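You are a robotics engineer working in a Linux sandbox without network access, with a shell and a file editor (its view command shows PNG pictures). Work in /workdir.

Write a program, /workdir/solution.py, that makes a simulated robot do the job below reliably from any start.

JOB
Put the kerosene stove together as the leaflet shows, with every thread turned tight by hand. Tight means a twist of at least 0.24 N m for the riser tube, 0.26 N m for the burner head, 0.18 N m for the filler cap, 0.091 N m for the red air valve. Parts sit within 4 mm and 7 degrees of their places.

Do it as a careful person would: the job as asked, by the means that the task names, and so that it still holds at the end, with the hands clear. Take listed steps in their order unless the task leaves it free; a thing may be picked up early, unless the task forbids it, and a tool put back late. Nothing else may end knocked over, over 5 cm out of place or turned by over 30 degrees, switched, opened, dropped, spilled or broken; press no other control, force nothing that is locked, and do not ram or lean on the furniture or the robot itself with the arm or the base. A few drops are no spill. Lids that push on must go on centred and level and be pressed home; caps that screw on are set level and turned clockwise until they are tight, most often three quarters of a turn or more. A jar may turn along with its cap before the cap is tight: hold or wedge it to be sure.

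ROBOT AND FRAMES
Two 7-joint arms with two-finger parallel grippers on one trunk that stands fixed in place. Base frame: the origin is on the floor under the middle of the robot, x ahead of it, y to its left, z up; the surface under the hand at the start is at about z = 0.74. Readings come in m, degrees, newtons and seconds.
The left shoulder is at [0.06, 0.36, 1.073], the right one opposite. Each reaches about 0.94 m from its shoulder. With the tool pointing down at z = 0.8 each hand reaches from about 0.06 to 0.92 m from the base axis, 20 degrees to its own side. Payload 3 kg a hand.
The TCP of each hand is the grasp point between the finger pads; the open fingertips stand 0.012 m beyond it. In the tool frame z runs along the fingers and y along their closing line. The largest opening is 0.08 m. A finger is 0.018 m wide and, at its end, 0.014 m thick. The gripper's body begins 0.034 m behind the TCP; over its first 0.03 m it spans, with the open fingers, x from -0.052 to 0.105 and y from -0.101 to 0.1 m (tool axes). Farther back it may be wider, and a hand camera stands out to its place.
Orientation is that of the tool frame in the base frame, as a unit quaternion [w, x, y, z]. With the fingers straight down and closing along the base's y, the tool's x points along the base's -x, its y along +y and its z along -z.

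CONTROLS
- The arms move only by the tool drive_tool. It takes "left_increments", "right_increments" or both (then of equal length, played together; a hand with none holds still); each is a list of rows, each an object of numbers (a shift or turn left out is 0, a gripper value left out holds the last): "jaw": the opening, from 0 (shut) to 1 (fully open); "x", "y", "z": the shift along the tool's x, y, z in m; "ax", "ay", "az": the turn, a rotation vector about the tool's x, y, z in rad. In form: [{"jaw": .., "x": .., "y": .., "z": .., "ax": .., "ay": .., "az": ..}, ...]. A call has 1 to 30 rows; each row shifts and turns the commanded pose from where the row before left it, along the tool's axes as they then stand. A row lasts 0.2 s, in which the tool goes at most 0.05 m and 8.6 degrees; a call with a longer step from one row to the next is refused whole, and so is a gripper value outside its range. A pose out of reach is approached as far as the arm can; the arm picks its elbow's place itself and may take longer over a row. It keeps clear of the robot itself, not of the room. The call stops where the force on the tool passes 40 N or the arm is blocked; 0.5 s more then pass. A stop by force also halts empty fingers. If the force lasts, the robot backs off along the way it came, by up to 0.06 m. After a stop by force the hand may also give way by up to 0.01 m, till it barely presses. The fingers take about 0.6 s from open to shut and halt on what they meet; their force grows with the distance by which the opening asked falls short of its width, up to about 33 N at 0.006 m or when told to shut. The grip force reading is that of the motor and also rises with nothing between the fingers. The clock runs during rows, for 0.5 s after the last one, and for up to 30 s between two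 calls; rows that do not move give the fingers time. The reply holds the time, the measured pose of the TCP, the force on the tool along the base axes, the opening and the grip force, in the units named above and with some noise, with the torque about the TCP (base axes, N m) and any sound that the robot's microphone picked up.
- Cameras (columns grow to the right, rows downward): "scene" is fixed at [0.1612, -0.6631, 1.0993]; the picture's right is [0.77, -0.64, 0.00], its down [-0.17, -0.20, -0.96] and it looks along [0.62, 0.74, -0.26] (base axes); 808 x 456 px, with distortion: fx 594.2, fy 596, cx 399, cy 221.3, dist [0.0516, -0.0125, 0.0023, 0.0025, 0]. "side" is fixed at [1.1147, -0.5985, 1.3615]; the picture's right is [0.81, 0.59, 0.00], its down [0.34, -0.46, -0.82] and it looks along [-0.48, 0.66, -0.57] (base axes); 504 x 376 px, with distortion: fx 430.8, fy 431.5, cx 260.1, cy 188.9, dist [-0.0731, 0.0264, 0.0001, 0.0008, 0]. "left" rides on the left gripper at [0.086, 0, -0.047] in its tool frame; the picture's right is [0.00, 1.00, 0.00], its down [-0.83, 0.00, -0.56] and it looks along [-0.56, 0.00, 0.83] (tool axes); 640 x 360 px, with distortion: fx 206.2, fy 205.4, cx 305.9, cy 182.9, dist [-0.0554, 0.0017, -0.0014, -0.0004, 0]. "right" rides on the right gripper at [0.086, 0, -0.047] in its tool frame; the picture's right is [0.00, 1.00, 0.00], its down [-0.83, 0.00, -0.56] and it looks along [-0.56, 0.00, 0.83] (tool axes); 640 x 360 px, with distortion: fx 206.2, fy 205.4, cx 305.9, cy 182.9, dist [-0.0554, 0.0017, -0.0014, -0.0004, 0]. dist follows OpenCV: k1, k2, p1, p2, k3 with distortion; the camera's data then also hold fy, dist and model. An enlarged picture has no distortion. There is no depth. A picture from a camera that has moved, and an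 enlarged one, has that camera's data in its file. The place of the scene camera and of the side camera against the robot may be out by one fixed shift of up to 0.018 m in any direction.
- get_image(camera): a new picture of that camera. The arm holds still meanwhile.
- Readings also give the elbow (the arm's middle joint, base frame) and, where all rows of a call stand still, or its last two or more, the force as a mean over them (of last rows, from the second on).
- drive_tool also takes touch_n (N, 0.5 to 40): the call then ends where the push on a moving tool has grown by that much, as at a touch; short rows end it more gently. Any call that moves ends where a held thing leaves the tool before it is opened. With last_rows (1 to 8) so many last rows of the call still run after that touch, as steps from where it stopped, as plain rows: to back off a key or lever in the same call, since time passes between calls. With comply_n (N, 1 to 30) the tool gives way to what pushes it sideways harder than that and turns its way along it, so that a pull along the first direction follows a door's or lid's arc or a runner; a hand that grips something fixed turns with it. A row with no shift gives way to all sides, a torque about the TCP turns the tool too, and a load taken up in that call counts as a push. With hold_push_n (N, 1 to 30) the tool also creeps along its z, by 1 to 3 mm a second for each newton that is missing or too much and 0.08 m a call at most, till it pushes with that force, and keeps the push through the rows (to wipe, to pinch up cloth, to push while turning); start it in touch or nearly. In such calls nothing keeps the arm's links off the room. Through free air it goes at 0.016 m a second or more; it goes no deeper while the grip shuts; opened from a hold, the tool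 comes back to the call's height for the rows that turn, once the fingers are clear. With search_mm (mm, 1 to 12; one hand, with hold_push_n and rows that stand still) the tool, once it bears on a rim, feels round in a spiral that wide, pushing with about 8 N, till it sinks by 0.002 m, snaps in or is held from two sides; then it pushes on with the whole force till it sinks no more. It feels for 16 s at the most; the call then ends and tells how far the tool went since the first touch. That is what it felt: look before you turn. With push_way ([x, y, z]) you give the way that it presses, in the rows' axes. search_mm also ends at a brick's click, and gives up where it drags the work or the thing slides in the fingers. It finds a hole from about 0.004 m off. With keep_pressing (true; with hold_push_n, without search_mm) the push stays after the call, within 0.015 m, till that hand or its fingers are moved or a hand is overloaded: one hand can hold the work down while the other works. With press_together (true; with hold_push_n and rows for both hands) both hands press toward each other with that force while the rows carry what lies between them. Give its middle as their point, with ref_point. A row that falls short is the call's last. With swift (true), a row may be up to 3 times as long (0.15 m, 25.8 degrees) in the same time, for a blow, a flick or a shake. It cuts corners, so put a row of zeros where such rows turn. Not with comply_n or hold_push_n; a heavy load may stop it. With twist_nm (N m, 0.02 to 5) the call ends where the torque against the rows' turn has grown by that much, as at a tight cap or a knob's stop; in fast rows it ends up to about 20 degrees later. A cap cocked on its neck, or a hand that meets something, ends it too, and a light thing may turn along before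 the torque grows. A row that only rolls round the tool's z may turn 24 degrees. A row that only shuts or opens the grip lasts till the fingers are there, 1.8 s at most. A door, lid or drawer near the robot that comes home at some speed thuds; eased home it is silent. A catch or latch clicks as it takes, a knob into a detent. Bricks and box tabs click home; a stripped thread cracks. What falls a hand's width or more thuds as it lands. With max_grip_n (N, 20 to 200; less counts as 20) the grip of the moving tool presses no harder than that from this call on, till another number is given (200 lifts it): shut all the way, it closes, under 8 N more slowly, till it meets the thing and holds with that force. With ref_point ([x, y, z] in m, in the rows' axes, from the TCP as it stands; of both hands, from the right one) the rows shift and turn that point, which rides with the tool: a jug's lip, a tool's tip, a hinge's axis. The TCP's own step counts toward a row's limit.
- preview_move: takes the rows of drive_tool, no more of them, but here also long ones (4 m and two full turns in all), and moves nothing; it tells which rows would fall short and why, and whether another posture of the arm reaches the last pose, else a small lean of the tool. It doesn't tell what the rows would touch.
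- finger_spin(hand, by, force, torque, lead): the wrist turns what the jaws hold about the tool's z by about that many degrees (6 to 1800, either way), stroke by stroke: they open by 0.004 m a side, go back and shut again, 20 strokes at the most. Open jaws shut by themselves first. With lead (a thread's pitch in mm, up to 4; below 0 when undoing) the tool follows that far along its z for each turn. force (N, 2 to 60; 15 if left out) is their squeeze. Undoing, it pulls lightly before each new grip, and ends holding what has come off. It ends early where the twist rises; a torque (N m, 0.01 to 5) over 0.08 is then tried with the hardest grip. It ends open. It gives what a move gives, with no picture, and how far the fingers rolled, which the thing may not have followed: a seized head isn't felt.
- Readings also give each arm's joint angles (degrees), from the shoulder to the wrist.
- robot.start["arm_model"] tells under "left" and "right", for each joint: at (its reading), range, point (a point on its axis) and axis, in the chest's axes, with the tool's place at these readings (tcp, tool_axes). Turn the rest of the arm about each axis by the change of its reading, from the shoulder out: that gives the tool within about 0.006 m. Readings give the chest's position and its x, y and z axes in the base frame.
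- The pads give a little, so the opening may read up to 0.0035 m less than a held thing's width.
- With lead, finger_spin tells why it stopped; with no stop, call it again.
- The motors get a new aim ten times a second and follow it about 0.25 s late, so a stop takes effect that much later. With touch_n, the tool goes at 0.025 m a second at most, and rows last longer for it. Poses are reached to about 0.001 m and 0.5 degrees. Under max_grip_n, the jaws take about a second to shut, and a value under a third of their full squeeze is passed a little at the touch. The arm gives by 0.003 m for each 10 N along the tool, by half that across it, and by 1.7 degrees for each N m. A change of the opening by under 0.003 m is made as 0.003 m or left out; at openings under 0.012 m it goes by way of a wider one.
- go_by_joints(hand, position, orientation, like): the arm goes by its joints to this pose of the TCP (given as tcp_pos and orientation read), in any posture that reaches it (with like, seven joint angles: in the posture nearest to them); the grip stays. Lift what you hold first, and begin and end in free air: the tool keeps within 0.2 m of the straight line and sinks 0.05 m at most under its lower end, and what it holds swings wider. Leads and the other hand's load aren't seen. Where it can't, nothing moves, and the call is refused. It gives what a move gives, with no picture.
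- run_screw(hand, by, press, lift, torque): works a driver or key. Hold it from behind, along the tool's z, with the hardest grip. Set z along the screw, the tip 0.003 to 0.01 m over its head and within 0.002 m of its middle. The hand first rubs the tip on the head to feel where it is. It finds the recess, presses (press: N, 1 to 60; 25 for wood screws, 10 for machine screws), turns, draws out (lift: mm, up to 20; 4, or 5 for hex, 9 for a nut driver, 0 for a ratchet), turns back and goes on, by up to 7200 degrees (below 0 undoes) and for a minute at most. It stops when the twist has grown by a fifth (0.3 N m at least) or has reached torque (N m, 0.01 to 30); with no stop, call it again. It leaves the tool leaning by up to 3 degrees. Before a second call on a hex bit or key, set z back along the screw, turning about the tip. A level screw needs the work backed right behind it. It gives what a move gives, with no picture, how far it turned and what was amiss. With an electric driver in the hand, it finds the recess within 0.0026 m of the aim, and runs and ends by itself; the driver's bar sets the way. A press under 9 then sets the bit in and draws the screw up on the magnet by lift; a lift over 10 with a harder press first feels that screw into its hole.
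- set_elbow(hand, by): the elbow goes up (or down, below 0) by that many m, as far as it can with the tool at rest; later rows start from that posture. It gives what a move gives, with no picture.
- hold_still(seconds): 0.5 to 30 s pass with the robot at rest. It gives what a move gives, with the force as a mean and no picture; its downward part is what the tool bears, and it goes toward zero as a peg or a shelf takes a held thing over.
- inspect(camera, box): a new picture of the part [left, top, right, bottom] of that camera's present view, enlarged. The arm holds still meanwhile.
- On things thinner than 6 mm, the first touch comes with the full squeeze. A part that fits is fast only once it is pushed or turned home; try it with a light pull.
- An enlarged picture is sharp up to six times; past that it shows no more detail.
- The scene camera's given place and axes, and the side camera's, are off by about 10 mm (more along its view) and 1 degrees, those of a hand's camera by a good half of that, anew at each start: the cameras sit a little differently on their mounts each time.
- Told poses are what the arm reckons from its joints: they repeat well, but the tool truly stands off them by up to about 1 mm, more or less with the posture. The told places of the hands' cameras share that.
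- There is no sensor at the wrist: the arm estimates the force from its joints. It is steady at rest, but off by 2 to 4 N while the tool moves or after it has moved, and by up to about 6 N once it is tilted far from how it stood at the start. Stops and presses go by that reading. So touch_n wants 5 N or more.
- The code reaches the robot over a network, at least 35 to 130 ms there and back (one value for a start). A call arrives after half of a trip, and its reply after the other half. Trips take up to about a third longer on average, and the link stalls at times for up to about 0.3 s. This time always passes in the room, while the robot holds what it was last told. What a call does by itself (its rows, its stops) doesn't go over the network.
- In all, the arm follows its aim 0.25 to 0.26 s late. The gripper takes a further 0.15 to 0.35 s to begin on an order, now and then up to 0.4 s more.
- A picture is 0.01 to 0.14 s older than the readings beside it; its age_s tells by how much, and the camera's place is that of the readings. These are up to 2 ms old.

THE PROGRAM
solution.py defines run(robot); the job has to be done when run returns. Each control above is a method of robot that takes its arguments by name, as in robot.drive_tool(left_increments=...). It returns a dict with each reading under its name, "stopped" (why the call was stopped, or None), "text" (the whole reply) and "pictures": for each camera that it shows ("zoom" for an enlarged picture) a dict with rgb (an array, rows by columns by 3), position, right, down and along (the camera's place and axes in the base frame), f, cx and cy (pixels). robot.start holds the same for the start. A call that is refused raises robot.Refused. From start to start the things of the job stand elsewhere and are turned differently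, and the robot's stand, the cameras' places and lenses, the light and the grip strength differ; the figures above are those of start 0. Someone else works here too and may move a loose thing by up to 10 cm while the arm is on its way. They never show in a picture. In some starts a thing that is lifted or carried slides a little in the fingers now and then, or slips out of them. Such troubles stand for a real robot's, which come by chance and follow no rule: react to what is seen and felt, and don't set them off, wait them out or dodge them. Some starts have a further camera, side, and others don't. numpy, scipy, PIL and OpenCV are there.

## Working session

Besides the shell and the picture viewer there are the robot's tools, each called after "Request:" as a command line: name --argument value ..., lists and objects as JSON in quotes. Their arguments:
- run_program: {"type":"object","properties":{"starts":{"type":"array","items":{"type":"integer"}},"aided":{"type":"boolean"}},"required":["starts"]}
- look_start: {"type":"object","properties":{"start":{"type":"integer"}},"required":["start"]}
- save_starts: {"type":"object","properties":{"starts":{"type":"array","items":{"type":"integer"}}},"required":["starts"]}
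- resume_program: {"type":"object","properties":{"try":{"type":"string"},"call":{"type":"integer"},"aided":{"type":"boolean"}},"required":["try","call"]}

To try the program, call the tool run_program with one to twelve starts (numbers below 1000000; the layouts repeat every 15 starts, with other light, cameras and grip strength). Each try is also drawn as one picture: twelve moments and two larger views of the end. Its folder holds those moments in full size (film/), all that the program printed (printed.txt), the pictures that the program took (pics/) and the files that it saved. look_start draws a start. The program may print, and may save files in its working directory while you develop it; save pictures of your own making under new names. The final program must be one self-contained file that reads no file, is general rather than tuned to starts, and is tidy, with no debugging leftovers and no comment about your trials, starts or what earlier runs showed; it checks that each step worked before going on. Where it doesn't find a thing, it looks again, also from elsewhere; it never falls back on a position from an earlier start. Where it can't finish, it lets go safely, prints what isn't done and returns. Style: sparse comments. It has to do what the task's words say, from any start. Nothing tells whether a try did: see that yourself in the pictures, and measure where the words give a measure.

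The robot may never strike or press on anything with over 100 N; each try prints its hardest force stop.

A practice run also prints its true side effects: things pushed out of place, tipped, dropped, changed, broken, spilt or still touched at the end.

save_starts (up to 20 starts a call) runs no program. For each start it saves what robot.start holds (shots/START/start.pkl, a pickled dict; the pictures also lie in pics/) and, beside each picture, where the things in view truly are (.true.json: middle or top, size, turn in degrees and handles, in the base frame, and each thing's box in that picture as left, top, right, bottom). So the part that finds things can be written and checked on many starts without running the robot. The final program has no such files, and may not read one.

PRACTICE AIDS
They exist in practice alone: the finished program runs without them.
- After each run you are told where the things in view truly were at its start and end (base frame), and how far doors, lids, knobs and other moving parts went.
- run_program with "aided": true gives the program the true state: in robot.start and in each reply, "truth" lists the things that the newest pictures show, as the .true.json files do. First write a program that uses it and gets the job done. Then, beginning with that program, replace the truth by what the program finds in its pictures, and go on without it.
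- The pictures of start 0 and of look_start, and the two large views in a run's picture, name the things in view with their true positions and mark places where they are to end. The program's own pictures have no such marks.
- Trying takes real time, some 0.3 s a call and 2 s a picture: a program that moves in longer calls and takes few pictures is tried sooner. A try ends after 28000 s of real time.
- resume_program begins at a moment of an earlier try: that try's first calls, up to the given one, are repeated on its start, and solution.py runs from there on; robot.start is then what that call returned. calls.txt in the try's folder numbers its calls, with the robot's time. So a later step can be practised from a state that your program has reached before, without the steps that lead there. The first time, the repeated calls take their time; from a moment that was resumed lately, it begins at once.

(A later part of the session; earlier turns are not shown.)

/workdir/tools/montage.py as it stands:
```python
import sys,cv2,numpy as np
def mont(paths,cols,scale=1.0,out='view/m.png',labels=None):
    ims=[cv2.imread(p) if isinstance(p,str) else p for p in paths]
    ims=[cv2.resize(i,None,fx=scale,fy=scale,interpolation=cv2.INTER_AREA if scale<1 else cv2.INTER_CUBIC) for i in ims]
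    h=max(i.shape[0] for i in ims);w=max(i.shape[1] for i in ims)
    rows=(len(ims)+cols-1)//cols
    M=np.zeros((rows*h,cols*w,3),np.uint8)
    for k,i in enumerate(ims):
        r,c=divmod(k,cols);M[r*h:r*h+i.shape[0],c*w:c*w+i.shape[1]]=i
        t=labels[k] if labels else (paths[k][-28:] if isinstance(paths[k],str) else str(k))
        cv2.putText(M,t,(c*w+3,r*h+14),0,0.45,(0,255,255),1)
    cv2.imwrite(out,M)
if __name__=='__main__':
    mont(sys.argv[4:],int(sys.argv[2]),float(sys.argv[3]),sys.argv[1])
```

Request:
run_program --starts '[7]'

```text
start 7: the program ran to its end; ended at 0 s after 8 calls; force stops 0; side effects: none; picture: runs/002_start7/film.png
truly, at the start (base frame, m): stove tank middle [0.751, 0.192, 0.798], turned 175.0 degrees; fuel strainer middle [0.621, 0.173, 0.751], turned -176.0 degrees; pump plunger middle [0.694, 0.053, 0.772], turned -77.0 degrees; copper spirit cup middle [0.723, -0.234, 0.746], turned 177.0 degrees; inner flame cap middle [0.629, 0.019, 0.747], turned -93.0 degrees; outer flame cap middle [0.707, -0.029, 0.753], turned 59.0 degrees; wind guard middle [0.637, -0.188, 0.757], turned 128.0 degrees; stove leg middle [0.82, 0.005, 0.828], turned -90.0 degrees; stove leg middle [0.82, -0.04, 0.828], turned -90.0 degrees; stove leg middle [0.82, -0.085, 0.828], turned -90.0 degrees; pan ring middle [0.764, 0.431, 0.747], turned -95.0 degrees; filler cap middle [0.688, 0.597, 0.756], turned 112.0 degrees; red air valve middle [0.639, 0.485, 0.746], turned 78.0 degrees; riser tube middle [0.601, 0.245, 0.753], turned 53.0 degrees; burner head middle [0.919, -0.111, 0.77], turned 116.0 degrees; parts block middle [0.82, -0.095, 0.753], turned -90.0 degrees
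truly, at the end (base frame, m): stove tank middle [0.751, 0.192, 0.798], turned 175.0 degrees; fuel strainer middle [0.621, 0.173, 0.751], turned -176.0 degrees; pump plunger middle [0.694, 0.053, 0.772], turned -77.0 degrees; copper spirit cup middle [0.723, -0.234, 0.746], turned 177.0 degrees; inner flame cap middle [0.629, 0.019, 0.747], turned -93.0 degrees; outer flame cap middle [0.707, -0.029, 0.753], turned 59.0 degrees; wind guard middle [0.637, -0.188, 0.757], turned 128.0 degrees; stove leg middle [0.82, 0.005, 0.828], turned -90.0 degrees; stove leg middle [0.82, -0.04, 0.828], turned -90.0 degrees; stove leg middle [0.82, -0.085, 0.828], turned -90.0 degrees; pan ring middle [0.764, 0.431, 0.747], turned -95.0 degrees; filler cap middle [0.688, 0.597, 0.756], turned 112.0 degrees; red air valve middle [0.639, 0.485, 0.746], turned 78.0 degrees; riser tube middle [0.601, 0.245, 0.753], turned 53.0 degrees; burner head middle [0.919, -0.111, 0.77], turned 116.0 degrees; parts block middle [0.82, -0.095, 0.753], turned -90.0 degrees
dict_keys(['stopped', 'text', 'clock', 'left_tcp_pos', 'left_orientation', 'left_ft_force', 'left_wrist_torque', 'left_opening', 'left_grip_force', 'left_joint angles', 'left_elbow', 'right_tcp_pos', 'right_orientation', 'right_ft_force', 'right_wrist_torque', 'right_opening', 'right_grip_force', 'right_joint angles', 'right_elbow', 'chest position', 'chest axes', 'pictures', 'arm_model'])
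2.23 times; it has an f, cx and cy of its own (455, 808, 3)
4.59 times; it has an f, cx and cy of its own (455, 808, 3)
4.58 times; it has an f, cx and cy of its own (455, 808, 3)
4.59 times; it has an f, cx and cy of its own (455, 808, 3)
4.57 times; it has an f, cx and cy of its own (455, 808, 3)
4.82 times; it has an f, cx and cy of its own (455, 808, 3)
5.08 times; it has an f, cx and cy of its own (455, 808, 3)
```

```bash
cd /workdir; ls -R runs; cat runs/002_start7/calls.txt; cat runs/002_start7/pics/001*.json
```

```text
runs:
002_start7

runs/002_start7:
calls.txt
film
film.png
pics
printed.txt
solution.py

runs/002_start7/film:
00_0s.png
01_0s.png
02_0s.png
03_0s.png
04_0s.png
05_0s.png
06_0s.png
07_0s.png
08_0s.png
09_0s.png
10_0s.png
11_0s.png

runs/002_start7/pics:
000_left.json
000_left.png
000_right.json
000_right.png
000_scene.json
000_scene.png
000_side.json
000_side.png
001_zoom.json
001_zoom.png
002_zoom.json
002_zoom.png
003_zoom.json
003_zoom.png
004_zoom.json
004_zoom.png
005_zoom.json
005_zoom.png
006_zoom.json
006_zoom.png
007_zoom.json
007_zoom.png
008_zoom.json
008_zoom.png
1 0.1 s inspect
2 0.1 s inspect
3 0.2 s inspect
4 0.2 s inspect
5 0.3 s inspect
6 0.3 s inspect
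7 0.4 s inspect
8 0.4 s inspect
{"position": [0.2578, 0.9447, 1.1271], "right": [-0.8778, -0.4791, 0.0], "down": [-0.1492, 0.2734, -0.9503], "along": [0.4552, -0.8341, -0.3115], "f": 1240.9, "cx": 854.2, "cy": 302.7, "age_s": 0.064}
```

View /workdir/runs/002_start7/pics/001_zoom.png

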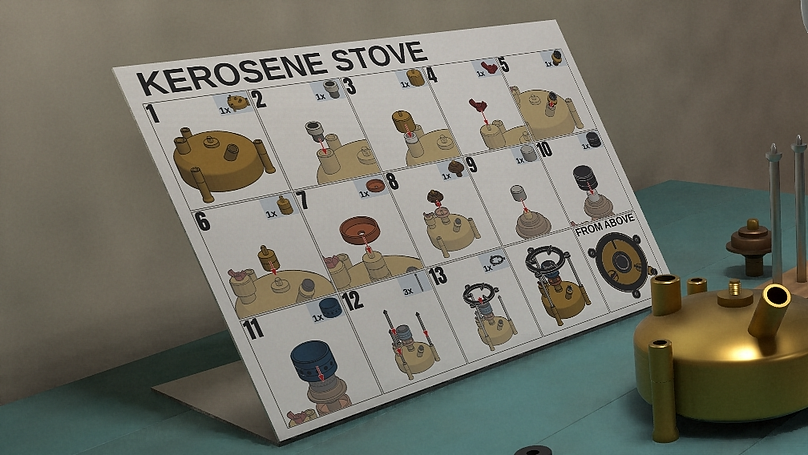

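```bash
cd /workdir; python3 tools/montage.py view/m.png 2 1 runs/002_start7/pics/00[2-7]_zoom.png
```

```text
(no output)
```

View /workdir/view/m.png

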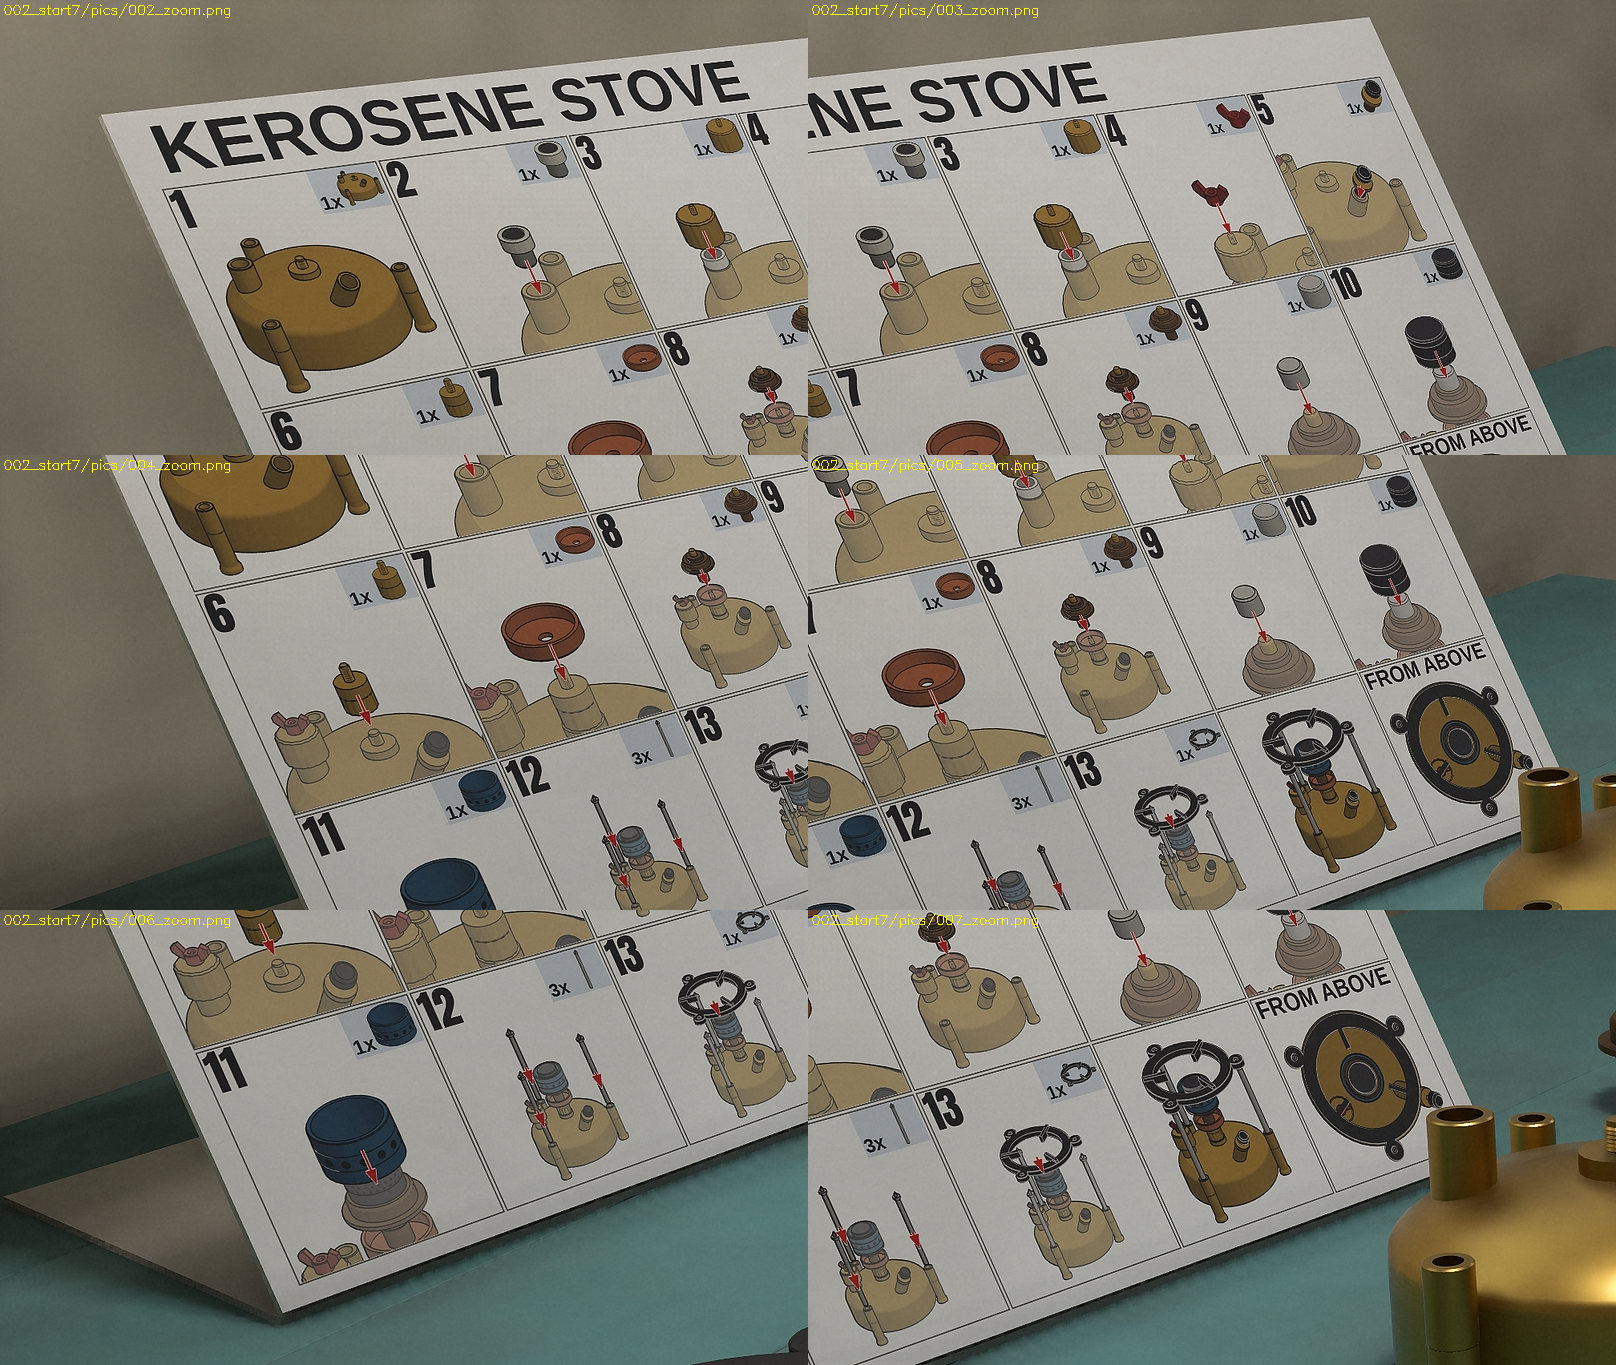

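```bash
cd /workdir; cat > solution.py <<'E'
import numpy as np
def run(robot):
    tr=robot.start['truth']
    print(type(tr), str(tr)[:600])
    import json
    th=json.load(open('/workdir/shots/13/pics/000_scene.true.json'))['things']
    for t in th:
        l,tp,r,b=t['box']; cx=(l+r)/2; cy=(tp+b)/2
        w=max(135,(r-l)*1.1,(b-tp)*1.1*808/456); h=w*456/808
        x0=min(max(0,cx-w/2),808-w); y0=min(max(0,cy-h/2),456-h)
        r=robot.inspect(camera='scene',box=[x0,y0,x0+w,y0+h])
        print(t['name'],r['text'][:100])
E
```

```text
(no output)
```

Request:
run_program --starts '[13]' --aided true

```text
start 13: the program ran to its end; ended at 2 s after 16 calls; force stops 0; side effects: none; picture: runs/003_start13/film.png
truly, at the start (base frame, m): stove tank middle [0.729, 0.013, 0.798], turned -1.0 degrees; fuel strainer middle [0.595, 0.378, 0.751], turned -62.0 degrees; pump plunger middle [0.884, -0.054, 0.772], turned 16.0 degrees; copper spirit cup middle [0.591, -0.031, 0.746], turned -172.0 degrees; inner flame cap middle [0.716, -0.12, 0.747], turned 173.0 degrees; outer flame cap middle [0.923, -0.266, 0.753], turned -26.0 degrees; wind guard middle [0.634, -0.299, 0.757], turned -151.0 degrees; stove leg middle [0.82, -0.195, 0.828], turned -90.0 degrees; stove leg middle [0.82, -0.24, 0.828], turned -90.0 degrees; stove leg middle [0.82, -0.285, 0.828], turned -90.0 degrees; pan ring middle [0.811, 0.255, 0.747], turned -28.0 degrees; filler cap middle [0.651, 0.329, 0.756], turned -34.0 degrees; red air valve middle [0.602, 0.238, 0.746], turned -28.0 degrees; riser tube middle [0.604, -0.193, 0.753], turned 109.0 degrees; burner head middle [0.743, -0.3, 0.77], turned 151.0 degrees; parts block middle [0.82, -0.295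, 0.753], turned -90.0 degrees
truly, at the end (base frame, m): stove tank middle [0.729, 0.013, 0.798], turned -1.0 degrees; fuel strainer middle [0.595, 0.378, 0.751], turned -62.0 degrees; pump plunger middle [0.884, -0.054, 0.772], turned 16.0 degrees; copper spirit cup middle [0.591, -0.031, 0.746], turned -172.0 degrees; inner flame cap middle [0.716, -0.12, 0.747], turned 173.0 degrees; outer flame cap middle [0.923, -0.266, 0.753], turned -26.0 degrees; wind guard middle [0.634, -0.299, 0.757], turned -151.0 degrees; stove leg middle [0.82, -0.195, 0.828], turned -90.0 degrees; stove leg middle [0.82, -0.24, 0.828], turned -90.0 degrees; stove leg middle [0.82, -0.285, 0.828], turned -90.0 degrees; pan ring middle [0.811, 0.255, 0.747], turned -28.0 degrees; filler cap middle [0.651, 0.329, 0.756], turned -34.0 degrees; red air valve middle [0.602, 0.238, 0.746], turned -28.0 degrees; riser tube middle [0.604, -0.193, 0.753], turned 109.0 degrees; burner head middle [0.743, -0.3, 0.77], turned 151.0 degrees; parts block middle [0.82, -0.295, 0.753], turned -90.0 degrees
<class 'list'> [{'name': 'stove tank', 'centre': [0.729, 0.013, 0.798], 'size': [0.172, 0.178, 0.117], 'yaw': -1.0, 'tilt': 0, 'foot_top_z': [0.74, 0.857]}, {'name': 'fuel strainer', 'centre': [0.595, 0.378, 0.751], 'size': [0.021, 0.021, 0.023], 'yaw': -62.0, 'tilt': 0, 'foot_top_z': [0.74, 0.763]}, {'name': 'pump plunger', 'centre': [0.884, -0.054, 0.772], 'size': [0.024, 0.024, 0.065], 'yaw': 16.0, 'tilt': 0, 'foot_top_z': [0.74, 0.805]}, {'name': 'copper spirit cup', 'centre': [0.591, -0.031, 0.746], 'size': [0.05, 0.05, 0.012], 'yaw': -172.0, 'tilt': 0, 'foot_top_z': [0.74, 0.752]}, {'name': 'inner flam
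stove tank 4.37 times; it has an f, cx and cy of its own
fuel strainer 6.00 times; it has an f, cx and cy of its own
pump plunger 6.00 times; it has an f, cx and cy of its own
copper spirit cup 5.99 times; it has an f, cx and cy of its own
inner flame cap 6.01 times; it has an f, cx and cy of its own
outer flame cap 6.00 times; it has an f, cx and cy of its own
wind guard 6.02 times; it has an f, cx and cy of its own
stove leg 4.24 times; it has an f, cx and cy of its own
stove leg 4.08 times; it has an f, cx and cy of its own
stove leg 4.01 times; it has an f, cx and cy of its own
pan ring 5.99 times; it has an f, cx and cy of its own
filler cap 6.00 times; it has an f, cx and cy of its own
red air valve 5.99 times; it has an f, cx and cy of its own
riser tube 6.01 times; it has an f, cx and cy of its own
burner head 6.00 times; it has an f, cx and cy of its own
parts block 3.62 times; it has an f, cx and cy of its own
```

```bash
cd /workdir; python3 - <<'E'
import sys; sys.path.insert(0,'tools')
from montage import mont
import cv2
P=lambda i:cv2.imread(f'runs/003_start13/pics/{i:03d}_zoom.png')
mont([P(1),P(11),P(8),P(16)],2,1,'view/m.png')
c=lambda i,w=150:P(i)[228-w:228+w,404-w:404+w]
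mont([c(i) for i in (2,3,4,5,6,7,12,13,14,15)],5,1.25,'view/m2.png')
E
```

```text
(no output)
```

View /workdir/view/m.png

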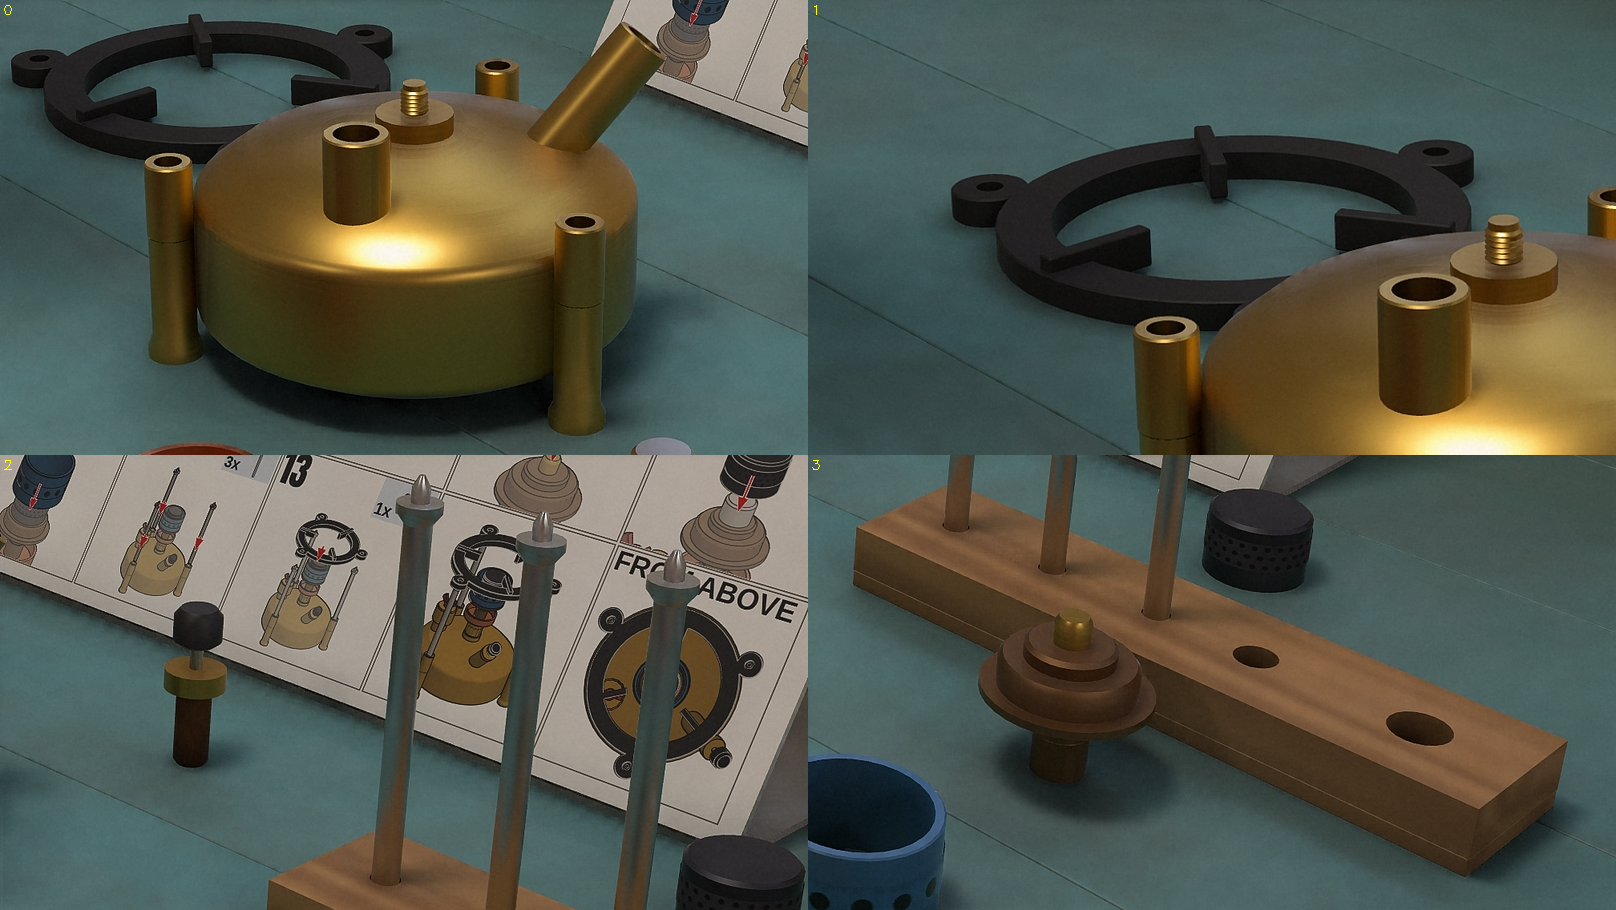

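View /workdir/view/m2.png

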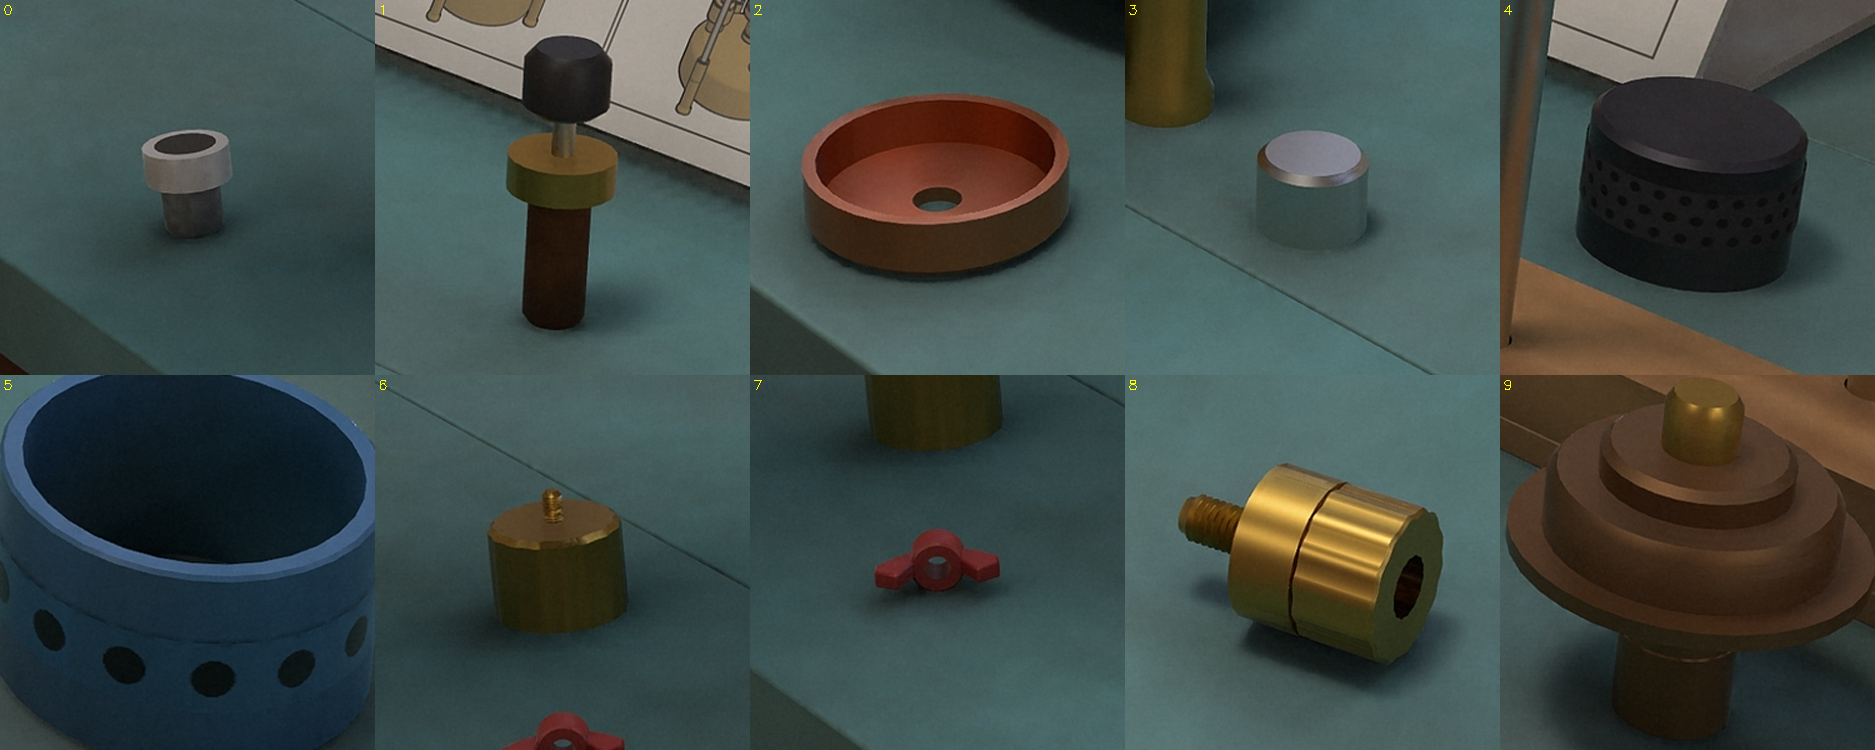

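```bash
cd /workdir; mkdir -p dev; cat > dev/x_base.py <<'E'
import numpy as np, cv2, pickle, time, os
from scipy.spatial.transform import Rotation as Rot
def q2R(q): return Rot.from_quat([q[1],q[2],q[3],q[0]]).as_matrix()
def R2q(R):
    q=Rot.from_matrix(R).as_quat(); return [q[3],q[0],q[1],q[2]]
def rv(v): return Rot.from_rotvec(v).as_matrix()
DOWN=np.diag([-1.,1,-1])
def ori(yaw=0,pitch=0,roll=0):
    return rv([0,0,np.radians(yaw)])@DOWN@rv([0,-np.radians(pitch),0])@rv([np.radians(roll),0,0])
class X:
    def __init__(s,robot):
        s.r=robot; s.st=dict(robot.start); s.shots=[]
    def call(s,name,**k):
        r=getattr(s.r,name)(**k); s.st.update({a:b for a,b in r.items() if a!='pictures'}); return r
    def pose(s,h): return np.array(s.st[h+'_tcp_pos']),q2R(s.st[h+'_orientation'])
    def rows(s,h,p1,R1,step=0.045,rot=8.0,jaw=None):
        p0,R0=s.pose(h); p1=np.array(p1,float)
        w=Rot.from_matrix(R0.T@R1).as_rotvec()
        n=int(max(1,np.ceil(np.linalg.norm(p1-p0)/step),np.ceil(np.degrees(np.linalg.norm(w))/rot)))
        out=[]
        for i in range(n):
            d=(R0@rv(w*i/n)).T@((p1-p0)/n)
            row=dict(x=d[0],y=d[1],z=d[2],ax=w[0]/n,ay=w[1]/n,az=w[2]/n)
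            if jaw is not None: row['jaw']=jaw
            out.append({a:float(b) for a,b in row.items()})
        return out
    def move(s,h,p1,R1=None,step=0.045,rot=8.0,jaw=None,say=True,**k):
        if R1 is None: R1=s.pose(h)[1]
        rows=s.rows(h,p1,R1,step,rot,jaw)
        for i in range(0,len(rows),30):
            r=s.call('drive_tool',**{h+'_increments':rows[i:i+30]},**k)
            if r['stopped']: break
        p,R=s.pose(h)
        if say: print('move',h,np.round(p1,4),'err mm',np.round((p-p1)*1e3,1),'deg %.2f'%np.degrees(np.linalg.norm(Rot.from_matrix(R.T@R1).as_rotvec())),'q',s.st[h+'_joint angles'],'F',s.st[h+'_ft_force'],r['stopped'] or '', list(r['pictures']))
        return r
    def jaw(s,h,w,**k):
        r=s.call('drive_tool',**{h+'_increments':[dict(jaw=w/0.08)]},**k); print('jaw',w,s.st[h+'_opening'],s.st[h+'_grip_force'],r['stopped'] or ''); return r
    def keep(s,r,h,tag):
        for c,p in r['pictures'].items():
            if c in (h,'zoom'):
                d=dict(p); d['tag']=tag; d['hand']=h; d['cam']=c; d['truth']=r.get('truth')
                if h in('left','right'): d['tp'],d['tR']=s.pose(h); d['opening']=s.st[h+'_opening']; d['q']=s.st[h+'_joint angles']
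                d['rgb']=cv2.imencode('.png',d['rgb'])[1]
                s.shots.append(d); return p
    def full(s,h,tag=''): return s.keep(s.call('get_image',camera=h),h,tag)
    def zoom(s,h,P,k,tag=''):
        c=s.r.start['pictures'][h] if not hasattr(s,'c0') else s.c0[h]
        if h in('left','right'):
            p,R=s.pose(h); v=R.T@(np.array(P)-p)-[0.086,0,-0.047]; v=np.array([[0,1,0],[-0.8275,0,-0.5614],[-0.5614,0,0.8275]])@v
        else: v=np.array([c['right'],c['down'],c['along']])@(np.array(P)-c['position'])
        x,y=v[:2]/v[2]; r2=x*x+y*y; g=1+c['dist'][0]*r2+c['dist'][1]*r2*r2
        u,vv=c['cx']+c['f']*x*g,c['cy']+c['fy']*y*g
        H,W=c['rgb'].shape[:2]; w,hh=W/k,H/k
        x0=min(max(0,u-w/2),W-w); y0=min(max(0,vv-hh/2),H-hh)
        return s.keep(s.call('inspect',camera=h,box=[x0,y0,x0+w,y0+hh]),h,tag)
    def save(s): pickle.dump(s.shots,open('shots.pkl','wb'))
E
cat > dev/e1.py <<'E'
def run(robot):
    x=X(robot); t0=time.time()
    print(os.getcwd())
    h='left'
    r=x.move(h,[0.62,0.50,0.95],ori(0)); print(r['text'])
    x.move(h,[0.75,0.50,0.80],ori(0))
    for w in (0.08,0.04,0.0):
        x.jaw(h,w); p,R=x.pose(h)
        x.full(h,'fing')
        if w>0.05:
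            for sg in(-1,1): x.zoom(h,p+R@[0,sg*0.045,-0.005],4,'fing')
        else: x.zoom(h,p+R@[0,0,-0.005],3,'fing')
    p,R=x.pose(h)
    x.zoom('scene',p+[0,0,0.04],4,'gr'); x.zoom('side',p+[0,0,0.04],4,'gr')
    x.jaw(h,0.08)
    x.move(h,[0.70,0.25,0.95],ori(0))
    T=np.array([0.729,0.013,0.82])
    for yaw in (0,-60,-120,-180,60):
        R=ori(yaw); x.move(h,T+[0,0,0.14],R)
        x.full(h,'tank'); x.zoom(h,T,1.8,'tank')
    print(x.call('preview_move',left_increments=[dict(x=0.3)])['text'])
    x.save(); print(time.time()-t0)
E
cat dev/x_base.py dev/e1.py > solution.py
```

```text
(no output)
```

Request:
run_program --starts '[13]' --aided true

```text
start 13: the program ran to its end; ended at 25 s after 32 calls; force stops 0; side effects: none; picture: runs/004_start13/film.png
truly, at the start (base frame, m): stove tank middle [0.729, 0.013, 0.798], turned -1.0 degrees; fuel strainer middle [0.595, 0.378, 0.751], turned -62.0 degrees; pump plunger middle [0.884, -0.054, 0.772], turned 16.0 degrees; copper spirit cup middle [0.591, -0.031, 0.746], turned -172.0 degrees; inner flame cap middle [0.716, -0.12, 0.747], turned 173.0 degrees; outer flame cap middle [0.923, -0.266, 0.753], turned -26.0 degrees; wind guard middle [0.634, -0.299, 0.757], turned -151.0 degrees; stove leg middle [0.82, -0.195, 0.828], turned -90.0 degrees; stove leg middle [0.82, -0.24, 0.828], turned -90.0 degrees; stove leg middle [0.82, -0.285, 0.828], turned -90.0 degrees; pan ring middle [0.811, 0.255, 0.747], turned -28.0 degrees; filler cap middle [0.651, 0.329, 0.756], turned -34.0 degrees; red air valve middle [0.602, 0.238, 0.746], turned -28.0 degrees; riser tube middle [0.604, -0.193, 0.753], turned 109.0 degrees; burner head middle [0.743, -0.3, 0.77], turned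 151.0 degrees; parts block middle [0.82, -0.295, 0.753], turned -90.0 degrees
truly, at the end (base frame, m): stove tank middle [0.729, 0.013, 0.798], turned -1.0 degrees; fuel strainer middle [0.595, 0.378, 0.751], turned -62.0 degrees; pump plunger middle [0.884, -0.054, 0.772], turned 16.0 degrees; copper spirit cup middle [0.591, -0.031, 0.746], turned -172.0 degrees; inner flame cap middle [0.716, -0.12, 0.747], turned 173.0 degrees; outer flame cap middle [0.923, -0.266, 0.753], turned -26.0 degrees; wind guard middle [0.634, -0.299, 0.757], turned -151.0 degrees; stove leg middle [0.82, -0.195, 0.828], turned -90.0 degrees; stove leg middle [0.82, -0.24, 0.828], turned -90.0 degrees; stove leg middle [0.82, -0.285, 0.828], turned -90.0 degrees; pan ring middle [0.811, 0.255, 0.747], turned -28.0 degrees; filler cap middle [0.651, 0.329, 0.756], turned -34.0 degrees; red air valve middle [0.602, 0.238, 0.746], turned -28.0 degrees; riser tube middle [0.604, -0.193, 0.753], turned 109.0 degrees; burner head middle [0.743, -0.3, 0.77], turned 151.0 degrees; kerosene stove leaflet middle [1.061, -0.029, 0.873], turned -90.0 degrees
/workdir/runs/004_start13
move left [0.62 0.5  0.95] err mm [-0.3  0.6  0.7] deg 0.20 q [-7.8, 13.5, -6.5, 120.0, 2.3, 46.6, -15.8] F [-0.7, 0.0, -1.6]  []
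clock: 2.2
left_tcp_pos: [0.6197, 0.5006, 0.9507]
left_orientation: [0.001, 0.001, 1.0, -0.001]
left_ft_force: [-0.7, 0.0, -1.6]
left_wrist_torque: [0.07, -0.07, 0.15]
left_opening: 0.0802
left_grip_force: 0.1
left_joint angles: [-7.8, 13.5, -6.5, 120.0, 2.3, 46.6, -15.8]
left_elbow: [0.2111, 0.3901, 1.3612]
right_tcp_pos: [0.5409, -0.2904, 1.045]
right_orientation: [0.0, 0.0, 1.0, 0.0]
right_ft_force: [-0.3, -0.1, -0.3]
right_wrist_torque: [0.09, -0.25, 0.04]
right_opening: 0.0802
right_grip_force: 0.0
right_joint angles: [4.6, -8.8, 3.5, 132.7, 0.7, 56.1, 7.8]
right_elbow: [0.0929, -0.3519, 1.398]
left joints allow a turn about the tool's z of: [200.0, -140.0]
chest position: [-0.0003, -0.0002, 1.0727]
chest axes: [[1.0, 0.0, 0.0001], [0.0, 1.0, 0.0003], [-0.0001, -0.0003, 1.0]]
move left [0.75 0.5  0.8 ] err mm [ 0.4 -0.5 -0.3] deg 0.11 q [-7.9, 47.9, -4.2, 87.8, 4.4, 44.5, -13.9] F [-1.2, 0.3, -1.2]  []
jaw 0.08 0.0802 0.1 
jaw 0.04 0.0399 0.1 
jaw 0.0 0.0 27.2 
jaw 0.08 0.0798 0.0 
move left [0.7  0.25 0.95] err mm [ 1.1 -0.3  0.3] deg 0.47 q [11.2, 24.9, -1.5, 102.4, 0.6, 53.0, 9.6] F [-1.1, 1.3, -2.8]  []
move left [0.729 0.013 0.96 ] err mm [-0.6 -0.2  0.6] deg 0.26 q [25.8, 44.4, 2.5, 68.5, -1.8, 67.2, 28.1] F [-1.6, 0.6, -2.1]  []
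move left [0.729 0.013 0.96 ] err mm [ 0.1 -0.3 -0.2] deg 0.38 q [19.3, 44.9, 12.3, 68.8, -9.3, 67.0, -28.2] F [-1.7, 1.3, -1.2]  []
move left [0.729 0.013 0.96 ] err mm [ 0.5  0.2 -0.7] deg 0.30 q [13.4, 46.7, 21.7, 67.7, -17.0, 68.8, -85.1] F [-0.7, -0.4, -1.6]  []
move left [0.729 0.013 0.96 ] err mm [-0.5 -0.1 -0.6] deg 0.23 q [7.8, 48.5, 30.9, 67.9, -24.4, 69.9, -141.6] F [-1.3, 0.8, -1.0]  []
move left [0.729 0.013 0.96 ] err mm [-0.4 -0.2  0.2] deg 37.70 q [-11.1, 86.2, 98.4, 64.3, -90.1, 99.0, -208.8] F [-1.7, 0.0, -2.2]  []
left hand would fall short: row 1 (row 1: joint 7 at its end (1 is at the shoulder); short by 0.295 m and 0.0 degrees; no clear posture reaches the last pose from here)
32.35899782180786
```

```bash
cd /workdir; ls runs/004_start13/pics | grep png | tr '\n' ' '; python3 tools/montage.py view/m.png 3 1 $(ls runs/004_start13/pics/*.png | sed -n 5,19p)
```

```text
000_left.png 000_right.png 000_scene.png 000_side.png 004_left.png 005_zoom.png 006_zoom.png 009_left.png 010_zoom.png 012_left.png 013_zoom.png 014_zoom.png 015_zoom.png 020_left.png 021_zoom.png 023_left.png 024_zoom.png 027_left.png 028_zoom.png 030_left.png 031_zoom.png 034_left.png 035_zoom.png 
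```

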